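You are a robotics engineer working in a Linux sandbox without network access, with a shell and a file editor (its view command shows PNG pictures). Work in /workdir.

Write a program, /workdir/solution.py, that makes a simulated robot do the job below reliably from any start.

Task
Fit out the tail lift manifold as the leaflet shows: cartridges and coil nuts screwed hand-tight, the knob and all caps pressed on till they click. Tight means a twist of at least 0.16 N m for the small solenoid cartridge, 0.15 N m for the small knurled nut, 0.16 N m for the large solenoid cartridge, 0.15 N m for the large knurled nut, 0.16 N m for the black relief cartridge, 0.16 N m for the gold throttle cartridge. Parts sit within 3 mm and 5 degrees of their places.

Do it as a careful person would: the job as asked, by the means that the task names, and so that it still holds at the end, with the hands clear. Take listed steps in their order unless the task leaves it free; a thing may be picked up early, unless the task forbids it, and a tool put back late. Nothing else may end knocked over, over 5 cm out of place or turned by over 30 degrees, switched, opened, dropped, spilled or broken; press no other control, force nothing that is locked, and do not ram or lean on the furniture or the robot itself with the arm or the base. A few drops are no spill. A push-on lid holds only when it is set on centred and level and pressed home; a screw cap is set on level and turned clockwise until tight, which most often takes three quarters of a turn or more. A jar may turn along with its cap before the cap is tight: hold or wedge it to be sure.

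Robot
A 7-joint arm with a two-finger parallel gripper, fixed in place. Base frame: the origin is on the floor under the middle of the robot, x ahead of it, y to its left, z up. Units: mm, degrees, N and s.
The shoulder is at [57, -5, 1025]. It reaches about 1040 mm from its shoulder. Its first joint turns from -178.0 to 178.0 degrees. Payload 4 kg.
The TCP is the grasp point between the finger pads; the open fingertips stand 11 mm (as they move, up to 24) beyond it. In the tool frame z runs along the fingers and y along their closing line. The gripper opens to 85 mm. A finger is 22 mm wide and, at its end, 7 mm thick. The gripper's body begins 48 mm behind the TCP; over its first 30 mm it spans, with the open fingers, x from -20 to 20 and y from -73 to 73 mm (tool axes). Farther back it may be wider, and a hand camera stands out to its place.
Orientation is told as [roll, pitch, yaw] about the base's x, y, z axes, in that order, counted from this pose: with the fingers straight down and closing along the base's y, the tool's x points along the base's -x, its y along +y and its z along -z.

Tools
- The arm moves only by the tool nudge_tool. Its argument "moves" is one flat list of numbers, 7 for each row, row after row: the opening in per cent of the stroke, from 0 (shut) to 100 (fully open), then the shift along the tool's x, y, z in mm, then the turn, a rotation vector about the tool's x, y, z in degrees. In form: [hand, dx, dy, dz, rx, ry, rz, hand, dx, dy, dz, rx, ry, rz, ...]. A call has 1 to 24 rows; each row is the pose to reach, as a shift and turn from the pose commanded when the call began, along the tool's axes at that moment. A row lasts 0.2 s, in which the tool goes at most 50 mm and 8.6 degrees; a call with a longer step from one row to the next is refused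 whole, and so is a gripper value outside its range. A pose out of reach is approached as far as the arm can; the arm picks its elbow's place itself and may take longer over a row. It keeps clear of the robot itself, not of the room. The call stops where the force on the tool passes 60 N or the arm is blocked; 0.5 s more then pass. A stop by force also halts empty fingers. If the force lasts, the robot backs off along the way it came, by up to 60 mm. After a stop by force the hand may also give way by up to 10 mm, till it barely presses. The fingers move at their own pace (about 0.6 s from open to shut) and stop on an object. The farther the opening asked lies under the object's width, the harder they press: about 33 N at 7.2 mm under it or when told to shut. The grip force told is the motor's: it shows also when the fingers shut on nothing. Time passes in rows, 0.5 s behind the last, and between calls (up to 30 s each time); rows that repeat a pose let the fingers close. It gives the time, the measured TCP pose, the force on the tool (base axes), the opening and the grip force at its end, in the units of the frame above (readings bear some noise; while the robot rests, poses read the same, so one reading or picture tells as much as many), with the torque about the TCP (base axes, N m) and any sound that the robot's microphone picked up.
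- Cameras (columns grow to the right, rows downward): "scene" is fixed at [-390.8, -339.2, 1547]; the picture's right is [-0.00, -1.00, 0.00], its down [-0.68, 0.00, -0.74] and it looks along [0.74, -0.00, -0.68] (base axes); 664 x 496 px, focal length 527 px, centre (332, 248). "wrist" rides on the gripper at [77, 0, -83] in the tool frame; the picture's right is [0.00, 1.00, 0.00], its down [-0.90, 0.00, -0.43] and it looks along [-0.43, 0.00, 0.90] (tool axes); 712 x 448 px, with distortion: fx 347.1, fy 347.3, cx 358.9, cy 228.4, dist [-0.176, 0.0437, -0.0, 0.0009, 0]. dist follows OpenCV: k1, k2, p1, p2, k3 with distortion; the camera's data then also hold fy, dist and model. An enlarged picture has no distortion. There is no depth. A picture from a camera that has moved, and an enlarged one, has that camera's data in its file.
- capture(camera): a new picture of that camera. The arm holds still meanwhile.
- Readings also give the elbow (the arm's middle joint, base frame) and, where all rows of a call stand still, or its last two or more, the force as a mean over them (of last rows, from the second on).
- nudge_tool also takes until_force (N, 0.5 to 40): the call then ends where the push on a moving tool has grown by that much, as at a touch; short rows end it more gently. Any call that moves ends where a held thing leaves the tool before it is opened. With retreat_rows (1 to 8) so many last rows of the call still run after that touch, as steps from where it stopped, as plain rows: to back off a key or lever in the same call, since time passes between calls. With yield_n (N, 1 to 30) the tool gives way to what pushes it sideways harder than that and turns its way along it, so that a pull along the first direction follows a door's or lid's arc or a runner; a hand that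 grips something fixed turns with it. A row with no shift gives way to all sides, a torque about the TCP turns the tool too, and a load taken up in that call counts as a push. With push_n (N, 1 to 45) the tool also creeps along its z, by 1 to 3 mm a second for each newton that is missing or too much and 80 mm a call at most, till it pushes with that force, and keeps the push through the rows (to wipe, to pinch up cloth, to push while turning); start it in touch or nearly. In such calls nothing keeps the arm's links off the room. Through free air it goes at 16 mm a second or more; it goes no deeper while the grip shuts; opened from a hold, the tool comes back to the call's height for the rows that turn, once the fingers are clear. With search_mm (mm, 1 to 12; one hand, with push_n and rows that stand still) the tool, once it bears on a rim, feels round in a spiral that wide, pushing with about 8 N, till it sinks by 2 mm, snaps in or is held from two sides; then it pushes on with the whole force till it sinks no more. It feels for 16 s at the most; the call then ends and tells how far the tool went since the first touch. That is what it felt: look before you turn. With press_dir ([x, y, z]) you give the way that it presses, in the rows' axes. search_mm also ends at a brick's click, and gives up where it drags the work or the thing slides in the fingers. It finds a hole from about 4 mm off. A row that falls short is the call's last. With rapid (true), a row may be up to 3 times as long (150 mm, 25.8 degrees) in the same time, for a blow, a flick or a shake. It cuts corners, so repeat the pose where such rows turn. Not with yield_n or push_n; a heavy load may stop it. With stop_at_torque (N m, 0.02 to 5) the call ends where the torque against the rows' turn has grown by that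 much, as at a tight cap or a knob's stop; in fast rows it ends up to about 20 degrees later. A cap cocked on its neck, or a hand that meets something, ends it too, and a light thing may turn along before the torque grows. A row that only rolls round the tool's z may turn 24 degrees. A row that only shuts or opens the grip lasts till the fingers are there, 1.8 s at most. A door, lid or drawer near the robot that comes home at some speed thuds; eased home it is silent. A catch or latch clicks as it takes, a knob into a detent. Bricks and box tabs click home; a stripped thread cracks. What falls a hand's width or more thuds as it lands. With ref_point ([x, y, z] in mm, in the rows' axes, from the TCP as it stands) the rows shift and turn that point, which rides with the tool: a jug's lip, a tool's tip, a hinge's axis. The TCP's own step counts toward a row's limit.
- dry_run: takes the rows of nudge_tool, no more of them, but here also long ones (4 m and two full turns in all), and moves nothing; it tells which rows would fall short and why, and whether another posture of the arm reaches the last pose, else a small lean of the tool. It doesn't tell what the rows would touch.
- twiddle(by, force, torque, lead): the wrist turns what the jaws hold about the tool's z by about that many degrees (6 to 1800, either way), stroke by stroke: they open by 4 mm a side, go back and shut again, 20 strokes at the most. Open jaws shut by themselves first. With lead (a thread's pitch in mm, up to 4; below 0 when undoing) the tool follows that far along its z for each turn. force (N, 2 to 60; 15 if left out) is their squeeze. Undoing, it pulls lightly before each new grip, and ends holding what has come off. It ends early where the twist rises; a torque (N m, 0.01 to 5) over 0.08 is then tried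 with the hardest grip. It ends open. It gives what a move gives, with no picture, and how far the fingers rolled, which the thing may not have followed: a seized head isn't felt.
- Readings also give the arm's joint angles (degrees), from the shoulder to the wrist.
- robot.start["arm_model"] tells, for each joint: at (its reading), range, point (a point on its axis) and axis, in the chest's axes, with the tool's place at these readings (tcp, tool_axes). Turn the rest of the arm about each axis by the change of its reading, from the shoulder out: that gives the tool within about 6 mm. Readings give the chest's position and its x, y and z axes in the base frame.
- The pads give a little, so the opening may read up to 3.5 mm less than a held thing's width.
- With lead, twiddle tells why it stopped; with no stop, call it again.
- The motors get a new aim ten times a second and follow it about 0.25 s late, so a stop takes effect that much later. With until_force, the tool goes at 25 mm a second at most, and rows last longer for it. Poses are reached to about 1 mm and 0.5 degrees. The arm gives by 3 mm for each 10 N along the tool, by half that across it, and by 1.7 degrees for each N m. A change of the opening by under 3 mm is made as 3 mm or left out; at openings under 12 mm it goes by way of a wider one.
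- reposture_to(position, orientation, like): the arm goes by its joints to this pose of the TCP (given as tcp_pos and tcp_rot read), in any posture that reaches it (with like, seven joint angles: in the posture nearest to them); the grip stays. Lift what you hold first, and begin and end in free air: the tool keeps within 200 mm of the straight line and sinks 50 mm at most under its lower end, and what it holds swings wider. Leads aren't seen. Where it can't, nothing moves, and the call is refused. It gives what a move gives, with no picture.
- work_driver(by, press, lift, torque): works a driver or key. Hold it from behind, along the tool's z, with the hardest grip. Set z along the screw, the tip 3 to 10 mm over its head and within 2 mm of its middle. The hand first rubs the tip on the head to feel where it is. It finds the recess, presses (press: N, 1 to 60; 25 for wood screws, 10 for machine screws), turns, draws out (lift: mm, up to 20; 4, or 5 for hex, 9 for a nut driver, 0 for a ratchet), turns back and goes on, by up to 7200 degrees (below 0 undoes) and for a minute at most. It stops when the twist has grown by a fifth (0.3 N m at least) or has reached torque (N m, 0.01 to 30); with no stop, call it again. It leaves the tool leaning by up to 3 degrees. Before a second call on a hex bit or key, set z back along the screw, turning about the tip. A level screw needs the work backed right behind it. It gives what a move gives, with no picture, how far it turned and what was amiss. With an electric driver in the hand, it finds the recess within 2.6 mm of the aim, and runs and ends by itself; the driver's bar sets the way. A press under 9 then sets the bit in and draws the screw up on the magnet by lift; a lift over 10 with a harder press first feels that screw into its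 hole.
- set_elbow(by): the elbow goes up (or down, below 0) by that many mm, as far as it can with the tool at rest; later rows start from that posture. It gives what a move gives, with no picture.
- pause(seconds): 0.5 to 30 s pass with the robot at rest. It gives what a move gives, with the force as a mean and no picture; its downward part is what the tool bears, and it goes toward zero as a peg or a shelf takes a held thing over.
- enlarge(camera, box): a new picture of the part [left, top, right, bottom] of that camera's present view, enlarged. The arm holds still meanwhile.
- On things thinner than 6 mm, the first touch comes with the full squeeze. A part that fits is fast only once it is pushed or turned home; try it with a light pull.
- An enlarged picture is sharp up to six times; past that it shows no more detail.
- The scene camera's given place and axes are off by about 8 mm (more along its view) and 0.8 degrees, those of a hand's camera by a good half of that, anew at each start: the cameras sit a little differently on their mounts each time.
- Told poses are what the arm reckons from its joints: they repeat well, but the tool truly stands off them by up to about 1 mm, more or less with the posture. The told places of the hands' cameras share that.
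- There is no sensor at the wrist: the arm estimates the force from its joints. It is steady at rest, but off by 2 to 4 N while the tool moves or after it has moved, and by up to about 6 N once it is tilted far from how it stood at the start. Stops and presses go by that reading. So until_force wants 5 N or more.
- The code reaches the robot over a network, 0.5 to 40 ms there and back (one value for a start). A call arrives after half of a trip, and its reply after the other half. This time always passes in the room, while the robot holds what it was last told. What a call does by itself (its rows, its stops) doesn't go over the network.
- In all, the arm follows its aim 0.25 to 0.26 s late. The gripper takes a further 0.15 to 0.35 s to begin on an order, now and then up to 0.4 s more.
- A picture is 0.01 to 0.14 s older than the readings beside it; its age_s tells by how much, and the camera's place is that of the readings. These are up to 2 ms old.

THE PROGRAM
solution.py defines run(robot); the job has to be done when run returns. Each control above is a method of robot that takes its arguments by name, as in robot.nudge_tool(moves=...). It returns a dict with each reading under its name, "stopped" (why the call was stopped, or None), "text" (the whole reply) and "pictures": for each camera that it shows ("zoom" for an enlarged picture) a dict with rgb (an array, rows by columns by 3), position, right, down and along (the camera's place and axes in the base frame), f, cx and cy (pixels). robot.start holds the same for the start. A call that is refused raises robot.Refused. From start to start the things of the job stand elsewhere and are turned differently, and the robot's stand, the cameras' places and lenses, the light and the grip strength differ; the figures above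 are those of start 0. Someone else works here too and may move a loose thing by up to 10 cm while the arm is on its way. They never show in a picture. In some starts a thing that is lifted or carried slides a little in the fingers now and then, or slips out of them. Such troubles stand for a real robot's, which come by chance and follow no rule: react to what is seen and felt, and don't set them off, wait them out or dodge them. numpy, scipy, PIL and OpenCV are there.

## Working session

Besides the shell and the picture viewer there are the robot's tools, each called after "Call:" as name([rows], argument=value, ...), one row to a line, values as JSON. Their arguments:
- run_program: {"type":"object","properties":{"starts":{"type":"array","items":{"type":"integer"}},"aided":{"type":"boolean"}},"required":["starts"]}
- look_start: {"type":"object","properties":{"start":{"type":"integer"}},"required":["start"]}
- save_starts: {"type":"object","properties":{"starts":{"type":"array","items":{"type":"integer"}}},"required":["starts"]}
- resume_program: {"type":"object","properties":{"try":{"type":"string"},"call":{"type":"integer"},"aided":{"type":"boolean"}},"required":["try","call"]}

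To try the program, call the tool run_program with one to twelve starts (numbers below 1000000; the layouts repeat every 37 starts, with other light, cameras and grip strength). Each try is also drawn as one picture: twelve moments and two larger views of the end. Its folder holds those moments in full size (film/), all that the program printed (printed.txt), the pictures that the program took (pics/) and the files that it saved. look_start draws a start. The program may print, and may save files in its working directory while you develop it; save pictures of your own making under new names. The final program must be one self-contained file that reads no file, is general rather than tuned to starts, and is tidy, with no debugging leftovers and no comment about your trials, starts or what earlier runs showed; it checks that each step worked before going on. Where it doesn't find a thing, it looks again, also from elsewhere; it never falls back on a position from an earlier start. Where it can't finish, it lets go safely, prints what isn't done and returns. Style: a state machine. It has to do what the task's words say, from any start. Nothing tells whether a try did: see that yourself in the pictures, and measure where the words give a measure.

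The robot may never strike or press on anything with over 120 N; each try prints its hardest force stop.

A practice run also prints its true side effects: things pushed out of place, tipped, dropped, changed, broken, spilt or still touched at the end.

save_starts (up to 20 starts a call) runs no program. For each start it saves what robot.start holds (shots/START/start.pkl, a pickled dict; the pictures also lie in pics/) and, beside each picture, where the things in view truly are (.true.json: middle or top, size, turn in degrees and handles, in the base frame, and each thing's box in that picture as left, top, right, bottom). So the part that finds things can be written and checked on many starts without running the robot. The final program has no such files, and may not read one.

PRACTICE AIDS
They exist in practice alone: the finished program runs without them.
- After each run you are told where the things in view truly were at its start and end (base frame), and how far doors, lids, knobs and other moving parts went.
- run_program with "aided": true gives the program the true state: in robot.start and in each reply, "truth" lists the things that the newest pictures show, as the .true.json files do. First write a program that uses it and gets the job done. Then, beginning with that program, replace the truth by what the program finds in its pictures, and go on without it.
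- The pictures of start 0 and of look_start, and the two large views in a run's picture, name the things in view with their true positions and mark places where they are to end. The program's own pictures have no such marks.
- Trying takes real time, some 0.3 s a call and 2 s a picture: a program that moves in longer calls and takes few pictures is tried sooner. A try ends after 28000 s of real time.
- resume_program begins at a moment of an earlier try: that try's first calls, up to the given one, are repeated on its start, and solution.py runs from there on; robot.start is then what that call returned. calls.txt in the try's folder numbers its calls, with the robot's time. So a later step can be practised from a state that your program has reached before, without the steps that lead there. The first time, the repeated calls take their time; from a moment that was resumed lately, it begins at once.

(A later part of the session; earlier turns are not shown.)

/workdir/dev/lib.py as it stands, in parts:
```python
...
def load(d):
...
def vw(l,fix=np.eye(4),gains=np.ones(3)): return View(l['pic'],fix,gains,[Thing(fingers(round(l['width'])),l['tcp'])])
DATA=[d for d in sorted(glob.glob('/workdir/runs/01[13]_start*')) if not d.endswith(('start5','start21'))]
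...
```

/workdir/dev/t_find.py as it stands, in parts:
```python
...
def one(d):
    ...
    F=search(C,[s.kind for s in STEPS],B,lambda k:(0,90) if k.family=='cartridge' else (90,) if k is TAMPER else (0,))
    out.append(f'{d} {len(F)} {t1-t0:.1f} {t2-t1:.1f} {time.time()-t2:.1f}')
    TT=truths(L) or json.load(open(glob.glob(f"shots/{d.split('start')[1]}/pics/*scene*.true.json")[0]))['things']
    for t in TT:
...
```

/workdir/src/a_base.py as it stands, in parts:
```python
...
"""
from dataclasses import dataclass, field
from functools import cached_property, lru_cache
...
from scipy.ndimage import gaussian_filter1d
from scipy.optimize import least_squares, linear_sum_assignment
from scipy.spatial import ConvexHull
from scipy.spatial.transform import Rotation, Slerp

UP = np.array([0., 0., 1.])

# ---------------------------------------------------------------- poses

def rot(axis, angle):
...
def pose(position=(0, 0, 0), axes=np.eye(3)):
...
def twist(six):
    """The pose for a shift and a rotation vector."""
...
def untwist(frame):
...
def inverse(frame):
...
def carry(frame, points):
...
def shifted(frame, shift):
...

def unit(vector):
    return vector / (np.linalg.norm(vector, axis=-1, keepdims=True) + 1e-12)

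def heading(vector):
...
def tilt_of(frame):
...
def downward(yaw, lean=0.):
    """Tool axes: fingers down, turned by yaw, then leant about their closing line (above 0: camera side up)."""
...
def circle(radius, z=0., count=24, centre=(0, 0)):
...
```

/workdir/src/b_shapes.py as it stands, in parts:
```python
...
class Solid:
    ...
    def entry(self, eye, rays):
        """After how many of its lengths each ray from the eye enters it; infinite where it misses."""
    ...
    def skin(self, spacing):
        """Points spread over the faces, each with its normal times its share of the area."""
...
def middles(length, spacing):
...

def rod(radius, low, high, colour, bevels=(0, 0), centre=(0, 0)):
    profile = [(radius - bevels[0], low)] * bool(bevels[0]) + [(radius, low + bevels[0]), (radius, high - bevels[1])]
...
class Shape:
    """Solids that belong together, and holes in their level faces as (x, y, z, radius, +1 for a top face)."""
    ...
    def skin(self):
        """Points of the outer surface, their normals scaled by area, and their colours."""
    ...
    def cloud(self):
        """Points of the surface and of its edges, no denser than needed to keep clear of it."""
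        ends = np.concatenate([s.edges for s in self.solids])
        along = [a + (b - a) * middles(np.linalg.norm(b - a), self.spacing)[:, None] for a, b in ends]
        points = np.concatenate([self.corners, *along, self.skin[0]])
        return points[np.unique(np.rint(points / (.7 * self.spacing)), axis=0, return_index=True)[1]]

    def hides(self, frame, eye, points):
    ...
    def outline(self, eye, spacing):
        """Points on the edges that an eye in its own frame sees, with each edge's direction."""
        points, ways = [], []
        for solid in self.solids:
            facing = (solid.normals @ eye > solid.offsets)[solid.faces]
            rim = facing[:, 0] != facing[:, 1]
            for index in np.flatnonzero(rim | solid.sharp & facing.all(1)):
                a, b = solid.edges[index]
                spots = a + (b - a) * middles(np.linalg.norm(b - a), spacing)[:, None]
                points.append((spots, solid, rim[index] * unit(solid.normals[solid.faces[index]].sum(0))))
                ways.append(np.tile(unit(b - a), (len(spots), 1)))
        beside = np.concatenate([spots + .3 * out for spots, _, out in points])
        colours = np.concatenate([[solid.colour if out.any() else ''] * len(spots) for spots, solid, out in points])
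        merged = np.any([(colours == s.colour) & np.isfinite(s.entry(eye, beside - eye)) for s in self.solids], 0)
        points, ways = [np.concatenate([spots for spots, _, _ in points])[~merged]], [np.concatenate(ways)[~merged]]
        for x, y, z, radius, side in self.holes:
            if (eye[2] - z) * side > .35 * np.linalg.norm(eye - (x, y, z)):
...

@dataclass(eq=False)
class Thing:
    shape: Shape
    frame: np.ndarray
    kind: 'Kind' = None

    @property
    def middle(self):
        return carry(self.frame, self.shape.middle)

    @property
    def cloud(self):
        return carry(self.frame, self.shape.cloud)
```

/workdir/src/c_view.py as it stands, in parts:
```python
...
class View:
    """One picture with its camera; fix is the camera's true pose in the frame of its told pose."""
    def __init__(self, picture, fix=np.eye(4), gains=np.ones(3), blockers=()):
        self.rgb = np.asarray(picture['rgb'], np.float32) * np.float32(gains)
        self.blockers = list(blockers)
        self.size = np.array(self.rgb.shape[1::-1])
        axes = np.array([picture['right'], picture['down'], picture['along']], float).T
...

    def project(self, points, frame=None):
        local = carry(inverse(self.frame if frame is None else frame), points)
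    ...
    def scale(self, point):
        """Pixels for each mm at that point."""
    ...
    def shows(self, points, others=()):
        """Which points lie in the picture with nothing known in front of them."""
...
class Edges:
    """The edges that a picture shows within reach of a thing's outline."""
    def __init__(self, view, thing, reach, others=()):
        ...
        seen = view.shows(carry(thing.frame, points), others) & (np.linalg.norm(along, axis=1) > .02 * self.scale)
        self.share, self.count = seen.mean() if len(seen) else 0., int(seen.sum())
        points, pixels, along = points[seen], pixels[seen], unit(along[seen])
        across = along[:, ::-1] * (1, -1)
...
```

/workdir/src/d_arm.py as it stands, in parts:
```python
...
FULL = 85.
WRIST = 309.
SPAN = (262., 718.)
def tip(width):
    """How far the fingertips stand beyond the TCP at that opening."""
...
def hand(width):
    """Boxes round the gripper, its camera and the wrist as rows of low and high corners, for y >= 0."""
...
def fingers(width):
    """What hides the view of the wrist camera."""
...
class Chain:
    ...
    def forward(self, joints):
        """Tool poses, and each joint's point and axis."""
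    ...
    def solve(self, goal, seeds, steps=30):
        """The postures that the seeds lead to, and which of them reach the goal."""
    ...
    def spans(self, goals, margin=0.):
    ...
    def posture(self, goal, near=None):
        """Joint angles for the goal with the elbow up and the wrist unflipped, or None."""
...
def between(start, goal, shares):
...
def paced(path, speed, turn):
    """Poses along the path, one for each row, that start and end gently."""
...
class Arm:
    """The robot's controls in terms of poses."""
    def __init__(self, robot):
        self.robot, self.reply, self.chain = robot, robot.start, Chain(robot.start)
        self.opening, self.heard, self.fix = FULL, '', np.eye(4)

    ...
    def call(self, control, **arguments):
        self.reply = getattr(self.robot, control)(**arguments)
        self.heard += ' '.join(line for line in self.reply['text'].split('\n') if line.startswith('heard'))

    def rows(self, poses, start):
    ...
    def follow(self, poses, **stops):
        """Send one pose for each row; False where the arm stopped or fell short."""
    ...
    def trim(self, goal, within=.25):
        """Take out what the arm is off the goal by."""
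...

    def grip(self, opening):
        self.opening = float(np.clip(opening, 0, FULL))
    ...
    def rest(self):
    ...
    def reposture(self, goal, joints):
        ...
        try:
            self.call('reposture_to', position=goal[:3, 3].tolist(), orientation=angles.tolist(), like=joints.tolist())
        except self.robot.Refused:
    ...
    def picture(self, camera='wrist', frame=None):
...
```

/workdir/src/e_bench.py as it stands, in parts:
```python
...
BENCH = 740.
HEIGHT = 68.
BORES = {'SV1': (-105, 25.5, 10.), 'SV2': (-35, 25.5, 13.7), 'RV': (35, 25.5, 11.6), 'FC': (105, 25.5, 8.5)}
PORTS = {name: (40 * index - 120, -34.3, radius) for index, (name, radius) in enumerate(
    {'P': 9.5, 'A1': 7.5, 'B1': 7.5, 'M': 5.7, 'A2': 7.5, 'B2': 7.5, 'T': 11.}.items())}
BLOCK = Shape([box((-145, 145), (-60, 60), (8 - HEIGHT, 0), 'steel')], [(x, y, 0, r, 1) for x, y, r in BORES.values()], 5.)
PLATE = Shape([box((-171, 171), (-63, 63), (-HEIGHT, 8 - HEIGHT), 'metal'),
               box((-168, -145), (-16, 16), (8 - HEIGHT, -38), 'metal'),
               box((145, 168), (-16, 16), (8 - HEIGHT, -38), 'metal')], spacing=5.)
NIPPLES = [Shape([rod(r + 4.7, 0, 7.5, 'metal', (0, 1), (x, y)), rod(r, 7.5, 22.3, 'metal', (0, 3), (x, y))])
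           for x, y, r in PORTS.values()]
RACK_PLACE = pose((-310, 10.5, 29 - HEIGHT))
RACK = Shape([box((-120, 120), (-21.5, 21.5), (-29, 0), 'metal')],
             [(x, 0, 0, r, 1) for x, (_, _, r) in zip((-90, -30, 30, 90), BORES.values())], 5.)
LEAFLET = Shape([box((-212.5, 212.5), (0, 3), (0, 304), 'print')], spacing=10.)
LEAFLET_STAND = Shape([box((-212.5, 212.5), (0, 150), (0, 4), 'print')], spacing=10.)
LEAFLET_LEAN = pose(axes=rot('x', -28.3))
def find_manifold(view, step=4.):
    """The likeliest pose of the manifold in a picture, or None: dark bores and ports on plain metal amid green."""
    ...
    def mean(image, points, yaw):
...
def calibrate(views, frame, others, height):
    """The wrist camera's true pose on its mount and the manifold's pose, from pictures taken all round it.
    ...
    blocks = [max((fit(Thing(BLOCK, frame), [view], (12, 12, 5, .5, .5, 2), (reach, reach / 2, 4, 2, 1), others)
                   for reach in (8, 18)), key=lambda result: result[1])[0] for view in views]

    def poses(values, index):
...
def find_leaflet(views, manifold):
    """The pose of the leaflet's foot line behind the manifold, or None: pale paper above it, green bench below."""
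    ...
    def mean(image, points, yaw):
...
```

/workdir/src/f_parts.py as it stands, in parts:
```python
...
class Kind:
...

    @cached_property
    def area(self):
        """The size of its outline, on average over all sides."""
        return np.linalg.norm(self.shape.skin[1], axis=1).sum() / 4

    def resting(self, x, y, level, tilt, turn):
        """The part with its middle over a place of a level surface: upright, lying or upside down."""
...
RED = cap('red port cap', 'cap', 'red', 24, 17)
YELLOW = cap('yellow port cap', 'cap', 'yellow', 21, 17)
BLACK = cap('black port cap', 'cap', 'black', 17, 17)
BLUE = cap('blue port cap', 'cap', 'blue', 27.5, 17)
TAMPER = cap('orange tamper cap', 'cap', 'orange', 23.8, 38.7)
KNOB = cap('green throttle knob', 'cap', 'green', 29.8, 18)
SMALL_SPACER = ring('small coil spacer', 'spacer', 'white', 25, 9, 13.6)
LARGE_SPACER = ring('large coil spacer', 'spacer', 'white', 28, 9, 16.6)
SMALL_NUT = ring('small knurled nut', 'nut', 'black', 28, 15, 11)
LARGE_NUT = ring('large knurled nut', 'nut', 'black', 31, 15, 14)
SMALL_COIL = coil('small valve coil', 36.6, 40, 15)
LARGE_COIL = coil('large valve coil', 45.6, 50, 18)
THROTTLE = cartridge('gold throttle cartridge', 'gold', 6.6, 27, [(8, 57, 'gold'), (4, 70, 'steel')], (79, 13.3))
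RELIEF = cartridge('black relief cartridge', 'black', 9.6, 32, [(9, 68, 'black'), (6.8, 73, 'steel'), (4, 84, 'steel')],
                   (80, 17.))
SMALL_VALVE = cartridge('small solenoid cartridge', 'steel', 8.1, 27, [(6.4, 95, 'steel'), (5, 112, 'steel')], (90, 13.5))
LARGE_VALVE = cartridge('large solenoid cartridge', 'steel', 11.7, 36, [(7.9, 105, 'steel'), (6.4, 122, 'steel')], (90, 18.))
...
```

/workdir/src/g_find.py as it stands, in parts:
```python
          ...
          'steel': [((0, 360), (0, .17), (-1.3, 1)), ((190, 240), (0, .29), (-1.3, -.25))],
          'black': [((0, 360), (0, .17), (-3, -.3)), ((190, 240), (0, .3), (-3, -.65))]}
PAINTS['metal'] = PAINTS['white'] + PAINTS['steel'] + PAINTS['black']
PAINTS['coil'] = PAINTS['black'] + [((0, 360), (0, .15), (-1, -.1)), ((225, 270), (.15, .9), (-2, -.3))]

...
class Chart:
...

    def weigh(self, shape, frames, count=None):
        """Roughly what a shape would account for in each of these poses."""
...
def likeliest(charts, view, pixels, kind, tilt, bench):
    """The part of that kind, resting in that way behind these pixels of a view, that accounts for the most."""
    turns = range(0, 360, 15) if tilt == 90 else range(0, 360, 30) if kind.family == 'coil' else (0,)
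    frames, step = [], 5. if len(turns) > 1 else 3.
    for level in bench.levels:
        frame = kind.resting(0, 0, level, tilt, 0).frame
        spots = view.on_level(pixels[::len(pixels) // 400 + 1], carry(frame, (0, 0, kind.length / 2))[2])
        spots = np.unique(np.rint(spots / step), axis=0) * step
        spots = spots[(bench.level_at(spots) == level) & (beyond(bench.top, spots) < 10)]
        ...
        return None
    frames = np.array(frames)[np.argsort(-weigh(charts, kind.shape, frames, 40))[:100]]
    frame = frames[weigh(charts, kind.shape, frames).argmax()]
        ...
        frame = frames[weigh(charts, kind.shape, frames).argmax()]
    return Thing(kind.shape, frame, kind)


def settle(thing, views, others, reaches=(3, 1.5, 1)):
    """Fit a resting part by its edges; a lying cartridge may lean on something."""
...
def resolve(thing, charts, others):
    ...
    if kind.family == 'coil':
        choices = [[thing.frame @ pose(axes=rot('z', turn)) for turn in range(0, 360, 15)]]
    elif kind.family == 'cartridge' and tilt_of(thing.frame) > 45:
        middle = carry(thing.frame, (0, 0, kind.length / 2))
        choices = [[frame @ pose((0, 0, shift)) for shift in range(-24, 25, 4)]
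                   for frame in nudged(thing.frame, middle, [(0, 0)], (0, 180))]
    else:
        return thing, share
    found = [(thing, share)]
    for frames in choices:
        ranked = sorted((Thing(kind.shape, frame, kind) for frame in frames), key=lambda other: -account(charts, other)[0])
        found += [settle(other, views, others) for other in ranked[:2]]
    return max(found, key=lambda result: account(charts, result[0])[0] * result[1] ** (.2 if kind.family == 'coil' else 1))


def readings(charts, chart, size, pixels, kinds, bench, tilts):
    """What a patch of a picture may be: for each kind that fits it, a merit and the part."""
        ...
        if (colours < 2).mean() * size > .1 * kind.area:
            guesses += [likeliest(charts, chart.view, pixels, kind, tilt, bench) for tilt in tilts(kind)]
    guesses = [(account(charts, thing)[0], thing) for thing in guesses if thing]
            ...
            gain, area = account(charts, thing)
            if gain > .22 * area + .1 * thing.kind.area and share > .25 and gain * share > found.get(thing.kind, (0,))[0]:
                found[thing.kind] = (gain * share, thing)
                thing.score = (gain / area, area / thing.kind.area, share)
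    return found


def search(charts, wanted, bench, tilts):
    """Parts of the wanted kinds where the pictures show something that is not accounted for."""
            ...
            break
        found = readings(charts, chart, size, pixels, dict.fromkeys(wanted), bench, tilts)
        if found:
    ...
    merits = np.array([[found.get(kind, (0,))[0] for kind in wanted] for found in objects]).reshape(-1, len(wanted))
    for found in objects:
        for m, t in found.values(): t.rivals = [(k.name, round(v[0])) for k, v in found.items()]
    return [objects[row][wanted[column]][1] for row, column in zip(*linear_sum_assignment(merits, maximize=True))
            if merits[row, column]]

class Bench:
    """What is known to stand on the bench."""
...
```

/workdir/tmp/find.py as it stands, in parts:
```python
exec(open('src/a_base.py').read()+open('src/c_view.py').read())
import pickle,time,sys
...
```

```bash
cd /workdir && python - <<'E'
s=open('src/f_parts.py').read()
s=s.replace('''    def resting(''','''    @cached_property
    def core(self):
        """Its shape without a plug that stands out to one side."""
        return Shape(self.shape.solids[:1], self.shape.holes) if self.family == 'coil' else self.shape

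    def resting(''')
open('src/f_parts.py','w').write(s)
s=open('src/g_find.py').read()
s=s.replace("range(0, 360, 15) if tilt == 90 else range(0, 360, 30) if kind.family == 'coil' else (0,)","range(0, 360, 15) if tilt == 90 else (0,)")
s=s.replace("weigh(charts, kind.shape, frames","weigh(charts, kind.core, frames")
s=s.replace("    return Thing(kind.shape, frame, kind)\n\n\ndef settle","    return Thing(kind.core, frame, kind)\n\n\ndef settle")
s=s.replace('''        choices = [[frame @ pose((0, 0, shift)) for shift in range(-24, 25, 4)]
                   for frame in nudged(thing.frame, middle, [(0, 0)], (0, 180))]
    else:
        return thing, share
    found = [(thing, share)]
''','''        along, level = heading(thing.frame[:3, 2]), middle[2] - kind.lying[1]
        choices = [[pose(middle + (0, 0, rise), rot('z', along + turn) @ rot('y', kind.lying[0] + slope))
                    @ pose((0, 0, shift - kind.length / 2)) for shift in range(-24, 25, 4)]
                   for turn in (0, 180) for slope, rise in ((0, 0), (12, 2))]
    else:
        return thing, share
    found = [(thing, share)] * (thing.shape is kind.shape)
''').replace("along, level = heading(thing.frame[:3, 2]), middle[2] - kind.lying[1]","along = heading(thing.frame[:3, 2])")
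s=s.replace('''        ranked = sorted((Thing(kind.shape, frame, kind) for frame in frames), key=lambda other: -account(charts, other)[0])
        found += [settle(other, views, others) for other in ranked[:2]]
''','''        best = max((Thing(kind.shape, frame, kind) for frame in frames), key=lambda other: account(charts, other)[0])
        found.append(settle(best, views, others))
''').replace("result[1] ** (.2 if kind.family == 'coil' else 1))","result[1])")
s=s.replace("spots = np.unique(np.rint(spots / step), axis=0) * step","spots = np.unique(np.rint((spots[:, None] + circle(slack, 0, 8)).reshape(-1, 3) / step), axis=0) * step")
s=s.replace("    frames, step = [], 5. if len(turns) > 1 else 3.\n","    frames, step, slack = [], 5. if len(turns) > 1 else 3., 12 * (tilt != 90 and kind.length > 30)\n")
open('src/g_find.py','w').write(s)
s=open('dev/t_find.py').read()
s=s.replace("    out.append(f'{d} {len(F)}","""    miss=[s.kind for s in STEPS]
    for f in F: miss.remove(f.kind)
    if miss:
        C=[Chart(vw(l,fix,gains),B.top,B.fixed+F) for l in L if l['tag']=='cal']; F+=search(C,miss,B,lambda k:(0,90,180)); out.append('second look')
    out.append(f'{d} {len(F)}""")
open('dev/t_find.py','w').write(s)
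E
export OMP_NUM_THREADS=1 OPENBLAS_NUM_THREADS=1; python dev/t_find.py; sed 's/^with Pool.*/import cProfile,pstats; cProfile.run("one(DATA[8])","tmp\/prof"); pstats.Stats("tmp\/prof").sort_stats("cumtime").print_stats(28); sys.exit()\nif 0:/' dev/t_find.py > tmp/p.py; python tmp/p.py | cut -c1-150 | tail -32
```

```text
/workdir/runs/011_start0 19 0.7 0.9 20.5
   large solenoid cartridge [-0.5  -1.32  0.36] 6 0 [0.71 2.71 0.69] 
/workdir/runs/011_start1 19 0.6 0.7 19.3
   black relief cartridge [ 0.25 -2.1   0.12] 13 0 [0.71 1.74 0.52] 
/workdir/runs/011_start2 19 0.6 0.7 24.2
/workdir/runs/013_start10 19 0.6 0.6 22.9
second look
/workdir/runs/013_start13 19 0.6 0.7 43.8
/workdir/runs/013_start17 19 0.6 0.7 25.2
/workdir/runs/013_start26 19 0.7 0.7 27.7
/workdir/runs/013_start29 19 0.9 1.1 26.2
   black port cap [0.28 0.44 0.2 ] 0 0 [0.31 1.41 1.  ] 
/workdir/runs/013_start3 19 0.7 0.7 32.8
/workdir/runs/013_start33 19 0.7 0.7 29.6
/workdir/runs/013_start8 19 0.6 0.7 22.3

   ncalls  tottime  percall  cumtime  percall filename:lineno(function)
        1    0.000    0.000   34.919   34.919 {built-in method builtins.exec}
        1    0.005    0.005   34.919   34.919 <string>:1(<module>)
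        1    0.008    0.008   34.914   34.914 /workdir/tmp/p.py:2(one)
        1    0.002    0.002   32.257   32.257 /workdir/src/g_find.py:232(search)
       21    0.020    0.001   31.665    1.508 /workdir/src/g_find.py:210(readings)
2486/2459    0.027    0.000   16.811    0.007 {built-in method builtins.sum}
       38    0.008    0.000   16.796    0.442 /workdir/src/g_find.py:187(resolve)
      205    0.091    0.000   13.616    0.066 /workdir/src/g_find.py:154(likeliest)
       97    0.027    0.000   12.887    0.133 /workdir/src/c_view.py:126(fit)
       96    0.003    0.000   12.789    0.133 /workdir/src/g_find.py:177(settle)
     1025    0.003    0.000   12.023    0.012 /workdir/src/g_find.py:139(weigh)
     4100    0.033    0.000   12.006    0.003 /workdir/src/g_find.py:140(<genexpr>)
     3075    3.682    0.001   11.835    0.004 /workdir/src/g_find.py:114(weigh)
      879    0.321    0.000   10.310    0.012 /workdir/src/c_view.py:78(__init__)
      974    2.086    0.002    6.931    0.007 /workdir/src/b_shapes.py:120(outline)
    28989    3.515    0.000    6.726    0.000 /workdir/src/c_view.py:21(project)
   632348    5.686    0.000    5.686    0.000 {method 'reduce' of 'numpy.ufunc' objects}
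     1134    0.004    0.000    4.743    0.004 /workdir/src/g_find.py:143(account)
     4536    0.014    0.000    4.729    0.001 /workdir/src/g_find.py:144(<genexpr>)
     3402    0.183    0.000    4.715    0.001 /workdir/src/g_find.py:105(account)
105217/101118    0.038    0.000    4.346    0.000 {built-in method builtins.max}
     3562    0.324    0.000    4.056    0.001 /workdir/src/g_find.py:83(cast)
      820    0.003    0.000    3.617    0.004 /workdir/src/g_find.py:205(<lambda>)
    12206    0.363    0.000    2.746    0.000 /workdir/src/b_shapes.py:111(hides)
      984    0.113    0.000    2.507    0.003 /workdir/src/c_view.py:49(shows)
      291    0.094    0.000    2.454    0.008 /workdir/src/c_view.py:111(descend)
    31506    1.875    0.000    2.441    0.000 /workdir/src/b_shapes.py:24(entry)
```

```bash
cd /workdir && python - <<'E'
s=open('src/b_shapes.py').read()
a=s.index("        points, ways = [], []\n        for solid in self.solids:\n            facing"); b=s.index("        for x, y, z, radius, side in self.holes:")
s=s[:a]+'''        points, ways = [], []
        for solid in self.solids:
            facing = (solid.normals @ eye > solid.offsets)[solid.faces]
            rim = facing[:, 0] != facing[:, 1]
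            chosen = np.flatnonzero(rim | solid.sharp & facing.all(1))
            spots, edge = strung(solid.edges[chosen], spacing)
            beside = spots + .3 * unit(solid.normals[solid.faces[chosen[edge]]].sum(1))
            merged = np.zeros(len(spots), bool)
            for other in self.solids:
                if other is not solid and other.colour == solid.colour:
                    merged |= rim[chosen[edge]] & np.isfinite(other.entry(eye, beside - eye))
            points.append(spots[~merged])
            ways.append(unit(np.diff(solid.edges[chosen[edge[~merged]]], axis=1)[:, 0]))
'''+s[b:]
s=s.replace('''def rod(''','''def strung(edges, spacing):
    """Points spread along these edges, each with the number of its edge."""
    counts = np.ceil(np.linalg.norm(edges[:, 1] - edges[:, 0], axis=1) / spacing).astype(int)
    edge = np.repeat(np.arange(len(edges)), counts)
    shares = (np.arange(len(edge)) - (np.cumsum(counts) - counts)[edge] + .5) / counts[edge]
    return edges[edge, 0] + (edges[edge, 1] - edges[edge, 0]) * shares[:, None], edge


def rod(''')
s=s.replace('''        ends = np.concatenate([s.edges for s in self.solids])
        along = [a + (b - a) * middles(np.linalg.norm(b - a), self.spacing)[:, None] for a, b in ends]
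        points = np.concatenate([self.corners, *along, self.skin[0]])
''','''        along, _ = strung(np.concatenate([s.edges for s in self.solids]), self.spacing)
        points = np.concatenate([self.corners, along, self.skin[0]])
''')
open('src/b_shapes.py','w').write(s)
s=open('src/g_find.py').read()
s=s.replace("'black': [((0, 360), (0, .17), (-3, -.3)),","'black': [((0, 360), (0, .17), (-3, -.15)),").replace("[((0, 360), (0, .15), (-1, -.1)), ((225","[((225")
s=s.replace("gain > .22 * area + .1 * thing.kind.area and share > .25 and gain * share > found.get(thing.kind, (0,))[0]","share > .25 and gain * share > max(.12 * area + .05 * thing.kind.area, found.get(thing.kind, (0,))[0])")
s=s.replace("frames, 40))[:100]]","frames, 32))[:50]]")
open('src/g_find.py','w').write(s)
E
export OMP_NUM_THREADS=1 OPENBLAS_NUM_THREADS=1; python dev/t_find.py; python - <<'E'
import pickle,numpy as np
s=pickle.load(open('/workdir/shots/0/start.pkl','rb')); print(s.keys()); print(s['arm_model'])
E
ls runs/013_start3 runs/010_start0; cat dev/x3.py | head -60
```

```text
/workdir/runs/011_start0 19 0.7 0.8 15.8
   large solenoid cartridge [-0.5  -1.32  0.36] 6 0 [0.71 2.71 0.69] 
/workdir/runs/011_start1 19 0.7 0.9 19.2
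   black relief cartridge [ 0.25 -2.1   0.12] 13 0 [0.71 1.74 0.52] 
/workdir/runs/011_start2 19 0.5 0.8 20.8
/workdir/runs/013_start10 19 0.6 0.7 20.1
second look
/workdir/runs/013_start13 19 0.6 0.7 32.9
   black relief cartridge [-0.84  0.22  0.09] 180 0 [0.52 1.73 0.58] 
/workdir/runs/013_start17 19 0.7 0.7 17.9
/workdir/runs/013_start26 19 0.7 0.7 17.9
/workdir/runs/013_start29 19 0.6 0.6 16.9
   black port cap [0.28 0.44 0.2 ] 0 0 [0.31 1.41 1.  ] 
/workdir/runs/013_start3 19 0.7 0.7 24.5
/workdir/runs/013_start33 19 0.6 0.7 22.0
/workdir/runs/013_start8 19 0.7 0.7 19.3
dict_keys(['stopped', 'text', 'time_s', 'tcp_pos', 'tcp_rot', 'contact_force', 'wrist_torque', 'width', 'finger_force', 'joint angles', 'elbow', 'chest position', 'chest axes', 'pictures', 'arm_model'])
{'at': [-30.67, 24.76, -64.56, 89.51, 22.64, 80.11, 144.15], 'range': [[-175.0, 175.0], [-126.0, 126.0], [-175.0, 175.0], [2.0, 145.0], [-175.0, 175.0], [-117.0, 117.0], [-175.0, 175.0]], 'point': [[60.0, 0.0, -128.4], [57.3, -4.6, 0.0], [129.8, -55.0, 191.0], [202.5, -95.0, 384.5], [365.9, 30.1, 351.0], [450.5, 91.2, 332.8], [450.5, 91.2, 165.4]], 'axis': [[0.0, 0.0, 1.0], [0.5101, 0.8601, 0.0], [-0.3602, 0.2136, -0.9081], [-0.4862, 0.7878, 0.3782], [-0.7992, -0.5759, 0.1721], [-0.5848, 0.8112, -0.0012], [-0.0004, 0.0012, 1.0]], 'slides': [False, False, False, False, False, False, False], 'tcp': [450.5, 91.0, 23.3], 'tool_axes': [[-1.0, 0.0011, -0.0004], [0.0011, 1.0, -0.0012], [0.0004, -0.0012, -1.0]]}
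runs/010_start0:
calls.txt
film
film.png
out.txt
pics
printed.txt
solution.py

runs/013_start3:
cal.pkl
calls.txt
film
film.png
log.pkl
out.txt
pics
printed.txt
solution.py
def tip(w): return 24.4-57.15*(1-np.sqrt(1-((w/2-6)/57.15)**2))
def cart(a,name,X,az,tilt,L,W,hole,yaw,sgrip=43):
    ax=Rz(az)@Ry(tilt)@[0,0,1]; H=np.array(X)+ax*(sgrip-L/2); R=down(az,tilt-45); off=tip(W)-4
    p=H-R[:,2]*off
    a.go(p-R[:,2]*70,R,hand=(W+16)/.85); a.go(p,R,step=15,hold=2); a.go(p,R,hand=0); a.wait(); a.show('grip')
    a.go(p+[0,0,80],R,hold=1); zoom(a,H+[0,0,80]-ax*10,50,'lifted'); tru(a,name)
    R=down(yaw,-45); N=M(hole,25.4,0)+[0,0,sgrip]-R[:,2]*off
    a.go(N+[0,0,110],R); a.go(N+[0,0,15],R,hold=2); a.wait(); a.pic(tag='over'); zoom(a,M(hole,25.4,25),45,'over'); tru(a,name); scene(a,M(hole,25.4,45),90,'over'); print(a.last['joint angles'])
    a.go(N+[0,0,-36],R,step=3,until_force=8); tru(a,name)
    a.rel([0,0,0],hand=(W+12)/.85); a.wait(); tru(a,name); zoom(a,M(hole,25.4,15),45,'in')
    a.rel(-R[:,2]*70); a.rel([0,0,60])
def pick(a,X,yaw,W,zt,lean=0):
    R=down(yaw,lean); p=np.array([X[0],X[1],zt])-R[:,2]*tip(W)
    a.go([p[0],p[1],a.cmd[0][2]] if p[0]<700 else p+[0,0,110],R,hand=(W+16)/.85,show=False); a.go(p+[0,0,50],R,show=False); a.go(p,R,step=15,hold=2,show=False); a.go(p,R,hand=0,show=False); a.wait(); a.show('grip'); a.go(p+[0,0,90],R,show=False)
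def put(a,X,yaw,W,zt,lean=0,**kw):
    R=down(yaw,lean); p=np.array([X[0],X[1],zt])-R[:,2]*tip(W)
    a.go(p+[0,0,90],R,show=False); a.go(p+[0,0,10],R,show=False); a.go(p,R,step=3,until_force=6);  a.rel([0,0,0],hand=(W+14)/.85,show=False); a.rel([0,0,90],show=False)
def screw(a,n,hole,zt,W,yaw=205):
    R=down(yaw); a.go(M(hole,25.4,170),R,hand=(W+16)/.85,show=False); a.go(M(hole,25.4,zt+tip(W)+15),R,show=False); a.go(M(hole,25.4,zt+tip(W)),R,step=3,until_force=6)
    for k in range(3):
        a.tw(by=1440,force=20,torque=.25,lead=1.5); tru(a,n)
        if 'stopped' in short(a.last): break
    a.rel([0,0,0],hand=(W+16)/.85,show=False); a.rel([0,0,90],show=False)
```

```bash
cd /workdir && python - <<'E'
s=open('src/a_base.py').read()
s=s.replace("import ConvexHull","import ConvexHull, cKDTree").replace("import least_squares, linear_sum_assignment","import linear_sum_assignment").replace("import Rotation, Slerp","import Rotation").replace("import dataclass, field","import dataclass")
s=s.replace('''# ---------------------------------------------------------------- poses
''','''class Fault(Exception):
    """A piece of the work did not come off."""


# ---------------------------------------------------------------- poses
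''')
s=s.replace('''def unit(''','''def spun(angle):
    return pose(axes=rot('z', angle))


def unit(''')
open('src/a_base.py','w').write(s)
s=open('src/g_find.py').read()
s=s[:s.index('class Bench:')]+'''def flipped(thing):
    return Thing(thing.shape, thing.frame @ pose((0, 0, thing.kind.length), rot('x', 180)), thing.kind)


def hollow(view, cap, others):
    """What share of the rim of a cap's mouth a picture shows at the end that faces the camera."""
    if carry(inverse(cap.frame), view.eye)[2] > 0:
        cap = flipped(cap)
    edges = Edges(view, cap, 1, others)
    return (np.hypot(*edges.points[:, :2].T) < cap.kind.girth - 2).sum() / edges.rims


class Bench:
    """What is known to stand on the bench."""

    levels = (BENCH, BENCH + 8, BENCH + 29, BENCH + HEIGHT)

    def __init__(self, manifold, leaflet, top):
        self.manifold, self.top, self.loose, self.fitted = manifold, top, [], {}
        self.block, self.plate, self.rack = Thing(BLOCK, manifold), Thing(PLATE, manifold), Thing(RACK, manifold @ RACK_PLACE)
        self.furniture = [self.block, self.plate, self.rack, *(Thing(shape, manifold) for shape in NIPPLES),
                          Thing(LEAFLET, leaflet @ LEAFLET_LEAN), Thing(LEAFLET_STAND, leaflet)]

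    @property
    def fixed(self):
        return self.furniture + list(self.fitted.values())

    def besides(self, thing):
        return [other for other in self.fixed + self.loose if other is not thing]

    def level_at(self, points):
        level = np.full(len(points), BENCH)
        for thing, height in zip((self.plate, self.rack, self.block), self.levels[1:]):
            local = carry(inverse(thing.frame), points)
            level[(abs(local[:, :2]) < thing.shape.corners[:, :2].max(0)).all(1)] = height
        return level

    def update(self, views, kinds, any_way=False):
        """Bring the loose parts up to date with new pictures; kinds lists all that should be lying about."""
        charts, unsure, wanted = [Chart(view, self.top, self.fixed) for view in views], [], list(kinds)
        for thing in sorted(self.loose, key=lambda thing: np.linalg.norm(thing.middle - views[0].eye)):
            bare, area = sum(chart.bare(thing) for chart in charts)
            if area > .15 * thing.kind.area and bare > .8 * area:
                self.loose.remove(thing)
                continue
            if area > .5 * thing.kind.area:
                settled, share = settle(thing, views, self.besides(thing))
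                if share < .4:
                    unsure.append(thing)
                    continue
                thing.frame = settled.frame
                wanted.remove(thing.kind)
            for chart in charts:
                chart.add(thing)
        for new in search(charts, wanted, self, any_way) if wanted else ():
            alike = [thing for thing in self.loose if thing.kind is new.kind]
            if len(alike) >= kinds.count(new.kind):
                old = min(alike, key=lambda thing: np.linalg.norm(thing.middle - new.middle) - 200 * (thing in unsure))
                if np.linalg.norm(old.middle - new.middle) > 130 or new.share < .5:
                    continue
                self.loose.remove(old)
            self.loose.append(new)
'''
s=s.replace("    def weigh(self, shape",'''    def bare(self, thing):
        """How much of a thing's place shows the bare bench, and how much of it is in sight, in mm2."""
        window, depths = self.cast(thing)
        if not depths:
            return np.zeros(2)
        seen = np.min(depths, 0) < self.depth[window] + 3
        return np.array([(self.misfit('bench')[window][seen] < 1).sum(), seen.sum()]) / self.view.scale(thing.middle) ** 2

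    def weigh(self, shape''')
s=s.replace("kinds, bench, tilts):","kinds, bench, any_way):").replace("for tilt in tilts(kind)]","for tilt in kind.tilts(any_way)]").replace("wanted, bench, tilts):","wanted, bench, any_way):").replace("dict.fromkeys(wanted), bench, tilts)","dict.fromkeys(wanted), bench, any_way)")
s=s.replace("                thing.score = (gain / area, area / thing.kind.area, share)\n","                thing.share = share\n")
s=s.replace("""    for found in objects:
        for m, t in found.values(): t.rivals = [(k.name, round(v[0])) for k, v in found.items()]
""","")
s=s.replace("thing.frame @ pose(axes=rot('z', turn))","thing.frame @ spun(turn)")
open('src/g_find.py','w').write(s)
s=open('src/c_view.py').read()
s=s.replace("        self.share, self.count = seen.mean() if len(seen) else 0., int(seen.sum())\n","        self.count = int(seen.sum())\n        self.rims = max((np.hypot(*points[seen, :2].T) < np.hypot(*points[:, :2].T).max() - 2).sum(), 10)\n")
open('src/c_view.py','w').write(s)
s=open('src/b_shapes.py').read()
s=s.replace("    kind: 'Kind' = None\n","    kind: 'Kind' = None\n    share: float = 1.\n")
open('src/b_shapes.py','w').write(s)
s=open('src/f_parts.py').read()
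s=s.replace('''    def resting(''','''    def tilts(self, any_way):
        """How it may rest: as it is laid out, or any way that it can after a fall."""
        if self.family == 'cartridge':
            return 0, 90
        return (0, 90) if any_way else (90,) if self is TAMPER else (0,)

    def resting(''')
s=s[:s.index("@dataclass(eq=False)\nclass Step:")]+'''@dataclass(eq=False)
class Step:
    """A part and its place.  The heights are those of its lower end over the block: as it meets the place, when it
    is set on and when it is home.  A part that is screwed has to take the twist."""
    kind: Kind
    place: str
    meets: float
    rests: float
    home: float
    twist: float = 0.

    def seat(self, manifold, height):
        return manifold @ pose((*{**PORTS, **BORES}[self.place][:2], height))

    def __str__(self):
        return f'{self.kind.name} at {self.place}'


STEPS = [*(Step(kind, port, 22.3, 8, 8) for kind, port in zip((RED, YELLOW, YELLOW, BLACK, YELLOW, YELLOW, BLUE), PORTS)),
         Step(THROTTLE, 'FC', 0, -31.3, -36, .3), Step(RELIEF, 'RV', 0, -31.3, -36, .3),
         Step(SMALL_VALVE, 'SV1', 0, -31.3, -36, .42), Step(LARGE_VALVE, 'SV2', 0, -31.3, -36, .42),
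         Step(SMALL_SPACER, 'SV1', 76, 14, 14), Step(LARGE_SPACER, 'SV2', 86, 14, 14),
         Step(SMALL_COIL, 'SV1', 76, 23, 23), Step(LARGE_COIL, 'SV2', 86, 23, 23),
         Step(SMALL_NUT, 'SV1', 76, 73, 63, .22), Step(LARGE_NUT, 'SV2', 86, 83, 73, .22),
         Step(TAMPER, 'RV', 48, 14.5, 14.5), Step(KNOB, 'FC', 34, 21, 21)]
LEAD = 1.5
'''
open('src/f_parts.py','w').write(s)
E
cat > src/h_plan.py <<'E'


# ---------------------------------------------------------------- planning

ALLOWANCE = np.array([0, 0, 1, 2, 2, 2, 4, 4, 5, 5, 6, 10.])
FLOOR = 2.8
HOVER = 66.


@lru_cache(None)
def hand_corners(width):
    boxes = hand(width).reshape(-1, 2, 3)
    picks = np.array(list(product((0, 1), repeat=3)))
    corners = boxes[:, picks, np.arange(3)]
    return np.concatenate([corners, corners * (1, -1, 1)], 1)


def hand_gap(tool, width, points):
    """How near the points come to the hand."""
    local = np.float32(carry(inverse(tool), points))
    local[:, 1] = abs(local[:, 1])
    local = local[((local > (-90, -1, -390)) & (local < (130, 105, 55))).all(1)]
    boxes = np.float32(hand(round(width)))
    beyond_box = np.maximum(np.maximum(boxes[:, :3, None] - local.T, local.T - boxes[:, 3:, None]), 0)
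    return (np.sqrt((beyond_box ** 2).sum(1).min(1, initial=900)) - ALLOWANCE).min()


def lowest(tools, width):
    """How high the hand stands over the bench."""
    heights = np.einsum('...k,bck->...bc', tools[..., 2, :3], hand_corners(round(width))).min(-1) - ALLOWANCE
    return heights.min(-1) + tools[..., 2, 3] - BENCH


def upward(tool):
    """The way up that keeps a thing between the open fingers."""
    return unit(UP - tool[2, 1] * tool[:3, 1])


@dataclass(eq=False)
class Hold:
    """The tool's pose in the frame of a part, and the least and most that the part measures between the fingers."""
    tool: np.ndarray
    least: float
    width: float
    cost: float


@lru_cache(None)
def holds(kind):
    """Ways to hold a kind of part, each of which may also be spun about its axis."""
    found = []
    leans = np.r_[np.arange(-60, 61, 7.5), np.arange(75, 300, 15)]
    for low, high, least, sided in kind.bands:
        width, line = least * (1.155 if sided else 1), np.outer(np.arange(low + .5, high), UP)
        heights = np.linspace(low + 4, high - 1.5, 5 if high - low < 20 else 7)
        for height, lean, depth, aside in product(heights, leans, (3.5, 7), (0, -5, 5)):
            tool = pose((0, 0, height), downward(0, lean)) @ pose((aside, 0, depth - tip(width)))
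            x, _, z = carry(inverse(tool), line).T
            purchase = np.minimum(11 - abs(x), np.minimum(tip(width) - z, z - tip(width) + 37)).clip(0, 5).sum() / 5
            if purchase > 2 and hand_gap(tool, width + 4, kind.core.cloud) > .5:
                lever = abs(height - 45) / 4 + 4 * (not sided) if kind.family == 'cartridge' else 0
                found.append(Hold(tool, least, width, 60 / min(purchase, 18) + abs(aside) + lever))
    return found


@dataclass(eq=False)
class Move:
    """A pose for the hand, to be reached from above with that opening."""
    tool: np.ndarray
    opening: float
    cost: float

    def above(self, height):
        return shifted(self.tool, height * upward(self.tool))


def tilt_cost(tools):
    return np.degrees(np.arccos(np.clip(-tools[..., 2, 2], -1, 1))) ** 2 / 250


class Space:
    """The room that the robot's reach and the things on the bench leave for the hand."""

    def __init__(self, chain, things):
        column = [circle(80, z, 24, chain.points[0]) for z in np.arange(BENCH, chain.shoulder[2] + 60, 20)]
        self.chain, self.things = chain, things
        self.points = np.concatenate(column + [thing.cloud for thing in things])
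        self.tree = cKDTree(self.points[sum(map(len, column)):] if things else [(0, 0, 0)])
        self.walls = [(inverse(thing.frame), solid) for thing in things if thing.kind is None
                      for solid in thing.shape.solids if solid.sharp.all()]

    def gap(self, tool, width):
        gap = hand_gap(tool, width, self.points)
        corners = carry(tool, hand_corners(round(width)))
        for frame, solid in self.walls if gap > 0 else ():
            outside = (carry(frame, corners) @ solid.normals.T - solid.offsets).max(-1)
            gap = min(gap, (outside.min(1) - ALLOWANCE).min())
        return gap

    def forearm_gap(self, joints):
        points = self.chain.forward(joints)[1]
        return self.tree.query(np.linspace(points[:, 3], points[:, 5], 8), distance_upper_bound=120)[0].min() - 60

    def entry(self, tool, openings, rise):
        """The move down to a pose with the first opening that leaves room to spare, or None."""
        best = None
        for opening in openings:
            gap = np.inf
            for lift in (0, *np.arange(10, rise, 18), rise):
                gap = min(gap, self.gap(shifted(tool, lift * upward(tool)), opening))
                if gap < 1:
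                    break
            else:
                cost = max(7 - gap, 0) ** 2 / 2 + (openings[0] - opening) / 2
                best = Move(tool, opening, cost) if best is None or cost < best.cost else best
                if gap > 5:
                    break
        joints = best and self.chain.posture(tool)
        if joints is None or not self.chain.spans(best.above(rise)) or self.forearm_gap(joints) < 10:
            return None
        best.cost += abs(joints[6]) / 60 + max(30 - self.chain.room(joints), 0) / 3 + max(20 - abs(joints[5]), 0) / 5
        return best

    def cheapest(self, tools, costs, judge, width):
        """The cheapest of the moves that judge makes of these poses, given by their numbers; or None."""
        usable = self.chain.spans(tools, 4) & (lowest(tools, width) > FLOOR) & (tools[:, 2, 2] < -.45)
        stretch = self.chain.stretch(tools)
        costs = costs + tilt_cost(tools) + np.maximum(np.maximum(stretch - SPAN[1], SPAN[0] - stretch) + 30, 0) / 4
        best, since = None, 0
        for index in np.flatnonzero(usable)[np.argsort(costs[usable])]:
            if best and (costs[index] > best.cost or since > 150):
                break
            move, since = judge(index), since + bool(best)
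            if move and (best is None or move.cost + costs[index] < best.cost):
                best = move
                best.cost += costs[index]
        return best

    def set_down(self, hold, frames, rise):
        """The best move that brings a part, so held, into one of these poses."""
        tools, openings = np.array(frames) @ hold.tool, (hold.width + 10, hold.width + 5)
        return self.cheapest(tools, np.zeros(len(tools)), lambda index: self.entry(tools[index], openings, rise), hold.width)

    def pick_up(self, thing, mount, onward):
        """The best move to take a part by a hold for which onward gives a cost, not None; it carries that hold."""
        ways, spins = holds(thing.kind), np.array([spun(spin) for spin in range(0, 360, 15)])
        tools = (thing.frame @ spins @ np.array([way.tool for way in ways])[:, None]).reshape(-1, 4, 4)
        slopes = np.degrees(np.arcsin(abs(tools[:, 2, 1]).clip(0, 1)))
        costs = np.repeat([way.cost for way in ways], len(spins)) + np.where(slopes < 38, .6 * slopes, np.inf)
        keep = np.flatnonzero(np.isfinite(costs))
        others, cloud = [other for other in self.things if other is not thing], thing.cloud
        near = [other for other in others if np.linalg.norm(other.middle - thing.middle) < other.shape.radius + 120]

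        def judge(index):
            tool, way = tools[keep[index]], ways[keep[index] // len(spins)]
            if lowest(tool, way.width + 12) < FLOOR - 1 or hand_gap(tool, way.width + 4, cloud) < .5:
                return None
            move = self.entry(tool, (way.width + 16, way.width + 11, way.width + 6), HOVER)
            hold = Hold(inverse(thing.frame) @ tool, way.least, way.width, way.cost)
            further = move and onward(way, hold)
            if further is None:
                return None
            eye = (move.above(HOVER) @ mount)[:3, 3]
            hidden = np.any([other.shape.hides(other.frame, eye, cloud[::9]) for other in near] + [cloud[::9, 0] > np.inf], 0)
            move.cost, move.hold = move.cost + further + 25 * hidden.mean(), hold
            return move

        return self.cheapest(tools[keep], costs[keep], judge, min(way.width for way in ways))

    def arc(self, seat, hold, opening, longest):
        """The widest range of spins, up to the longest, through which the hand can turn a part in this seat."""
        spins, rolls = np.arange(0, 360, 10), []
        for spin in spins:
            tool = seat @ spun(spin) @ hold.tool
            free = self.chain.spans(tool, 15) and self.gap(tool, opening) > 2
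            joints = self.chain.posture(tool) if free else None
            rolls.append(np.nan if joints is None or self.chain.room(joints) < 22 else joints[6])
        rolls, found = np.tile(rolls, 2), []
        for first in range(len(spins)):
            count = np.argmin(np.r_[abs(np.diff(rolls[first:first + 1 + longest // 10])) < 40, False])
            found += [(count, -abs(rolls[first:first + count + 1]).max(), spins[first])] * bool(count)
        count, _, first = max(found, default=(0, 0, 0))
        return first, first + 10 * count

    def raised(self, tool, rise):
        """A pose so much higher, drawn in or out where the reach asks for it."""
        tool = shifted(tool, rise * UP)
        outward = unit((tool[:3, 3] - WRIST * tool[:3, 2] - self.chain.shoulder) * (1, 1, 0))
        for _ in range(30 * bool(rise)):
            if self.chain.spans(tool, 8):
                break
            tool = shifted(tool, outward * (8 if self.chain.stretch(tool) < np.mean(SPAN) else -8))
        return tool

    def route(self, start, joints, goal, width, load):
        """A free path to the goal for the hand and the points of its load, or None."""
        def room(tool):
            if load is None:
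                return self.gap(tool, width), lowest(tool, width)
            points = carry(tool, load)
            return (min(self.gap(tool, width), self.tree.query(points, distance_upper_bound=40)[0].min()),
                    min(lowest(tool, width), points[:, 2].min() - BENCH))

        needs = np.minimum(np.minimum(room(start), room(goal)) - 2, (18, 60))
        rises = (0, 40, 90, 160, 260)
        firsts = [self.chain.solve(self.raised(start, rise), [joints]) for rise in rises]
        lasts = [self.chain.posture(self.raised(goal, rise), joints) for rise in rises]
        for up, down in sorted(product(range(len(rises)), repeat=2), key=lambda pair: rises[pair[0]] + rises[pair[1]]):
            if not firsts[up][1][0] or lasts[down] is None:
                continue
            postures = np.linspace(firsts[up][0][0], lasts[down], 2 + int(abs(lasts[down] - firsts[up][0][0]).max() / 3))
            path = [*between(start, self.raised(start, rises[up]), np.linspace(0, 1, 1 + rises[up] // 20)),
                    *self.chain.forward(postures)[0][1:-1],
                    *between(goal, self.raised(goal, rises[down]), np.linspace(0, 1, 1 + rises[down] // 20))[::-1]]
            middle = range(rises[up] // 20, len(path) - rises[down] // 20)
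            wide = np.minimum(needs[0] + 4 * np.minimum(np.arange(len(path)), np.arange(len(path))[::-1]), 18)
            if self.forearm_gap(postures) > 10 and all(
                    (np.array(room(path[index])) >= (wide[index] if index in middle else needs[0], needs[1])).all()
                    for index in np.random.default_rng(0).permutation(len(path))):
                return path
        return None
E
cat > src/i_job.py <<'E'


# ---------------------------------------------------------------- the job

class Job:
    """The state machine: each state does a piece of the work, checks it and names the next state."""

    def __init__(self, robot):
        self.robot, self.arm = robot, Arm(robot)
        self.mount = inverse(self.arm.tcp) @ View(robot.start['pictures']['wrist']).told
        self.fix, self.gains = np.eye(4), np.ones(3)
        self.manifold = self.bench = None
        self.todo, self.skipped, self.faults = list(STEPS), [], 0
        self.part = self.hold = self.move = None
        self.held, self.aside, self.looks = False, False, 0
        self.last_seen = {}

    def run(self):
        state = self.locate
        while state:
            try:
                state = state()
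            except (Fault, self.robot.Refused) as fault:
                print(f'{self.step if self.bench else "setting up"}: {fault}')
                state = self.recover

    @property
    def step(self):
        return self.todo[0]

    @property
    def lying_about(self):
        """The kinds of all the parts that are not on the manifold or in the hand."""
        kinds = [step.kind for step in STEPS if step not in self.bench.fitted]
        if self.held:
            kinds.remove(self.part.kind)
        return kinds

    # ------------------------------------------------------------ seeing and moving

    def space(self, without=None):
        return Space(self.arm.chain, self.bench.besides(without) if self.bench else [])

    def view(self, picture=None):
        blocker = Thing(fingers(round(self.arm.width)), self.arm.tcp)
        return View(picture or self.arm.picture(), self.fix, self.gains, [blocker])

    def close_up(self, view, thing, margin=8.):
        """An enlarged picture of a thing that the view shows."""
        pixels = view.project(thing.cloud)
        half = (np.ptp(pixels, axis=0) / 2 + margin * view.scale(thing.middle)) / view.size
        half = view.size * np.clip(half.max(), 1 / 12, 1 / 2)
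        centre = np.clip((pixels.min(0) + pixels.max(0)) / 2, half, view.size - half)
        return self.view(self.arm.picture(frame=[int(value) for value in (*(centre - half), *(centre + half))]))

    def go(self, goal):
        """Bring the hand, and what it holds, through free air to a pose."""
        space, arm = self.space(), self.arm
        load = carry(inverse(self.hold.tool), self.part.shape.cloud[::3]) if self.held else None
        path = space.route(arm.tcp, arm.joints, goal, max(arm.width, arm.opening), load)
        if path and arm.follow(paced(path, 235, 8.2) + [goal]):
            return
        self.check_load()
        if path and 'force' in (arm.reply['stopped'] or ''):
            raise Fault('the hand met something on its way')
        high = [space.raised(tool, max(BENCH + 400 - tool[2, 3], 0)) for tool in (arm.tcp, goal)]
        arm.line(high[0])
        joints = arm.chain.posture(high[1])
        path = joints is not None and arm.reposture(high[1], joints) and space.route(
            arm.tcp, arm.joints, goal, max(arm.width, arm.opening), load)
        if not (path and arm.follow(paced(path, 235, 8.2) + [goal])):
            self.check_load()
            raise Fault('the arm finds no way there')

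    def check_load(self):
        if self.held and self.arm.width < self.hold.least - 5:
            self.held = False
            self.last_seen[self.part.kind] = self.arm.tcp[:3, 3]
            raise Fault(f'the {self.part.kind.name} has slipped out of the fingers')

    def look_at(self, point, ways, distance, across=None):
        """A picture of a point from the first of these directions that the arm can take, or None."""
        space = self.space()
        for way in ways:
            flat = unit(np.cross(UP, point - self.arm.chain.shoulder)) if across is None else across
            for turn in (0, 45, -45, 90, -90, 180) if across is None else (0,):
                right = unit(np.cross(np.cross(way, rot('z', turn) @ -flat), way))
                camera = pose(point + distance * way, np.c_[right, np.cross(-way, right), -way])
                tool = camera @ inverse(self.mount)
                if lowest(tool, FULL) > 50 and self.arm.chain.spans(tool, 10) and space.gap(tool, self.arm.opening) > 15 and (
                        self.arm.chain.posture(tool) is not None):
                    self.go(tool)
                    self.arm.rest()
                    return self.view()
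        return None

    def overlook(self, point, across=None, distance=400.):
        """A picture of the bench round a point, from as straight above as the arm can."""
        inward = unit((self.arm.chain.shoulder - point) * (1, 1, 0))
        return self.look_at(point, [unit(UP + inward * slope) for slope in np.arange(0, 1.3, .12)], distance, across)

    def overview(self, rows):
        spots = [(x, y, -HEIGHT) for index, y in enumerate(rows) for x in (-420, -220, 0, 200, 380)[::(-1) ** index]]
        views = [self.overlook(carry(self.manifold, spot), -self.manifold[:3, 0]) for spot in spots]
        return [view for view in views if view]

    def sighted(self, view):
        """The manifold's pose as this picture has it."""
        others = [thing for thing in self.bench.besides(self.bench.block) if thing is not self.bench.plate]
        if self.held:
            others.append(Thing(self.part.shape, self.arm.tcp @ inverse(self.hold.tool)))
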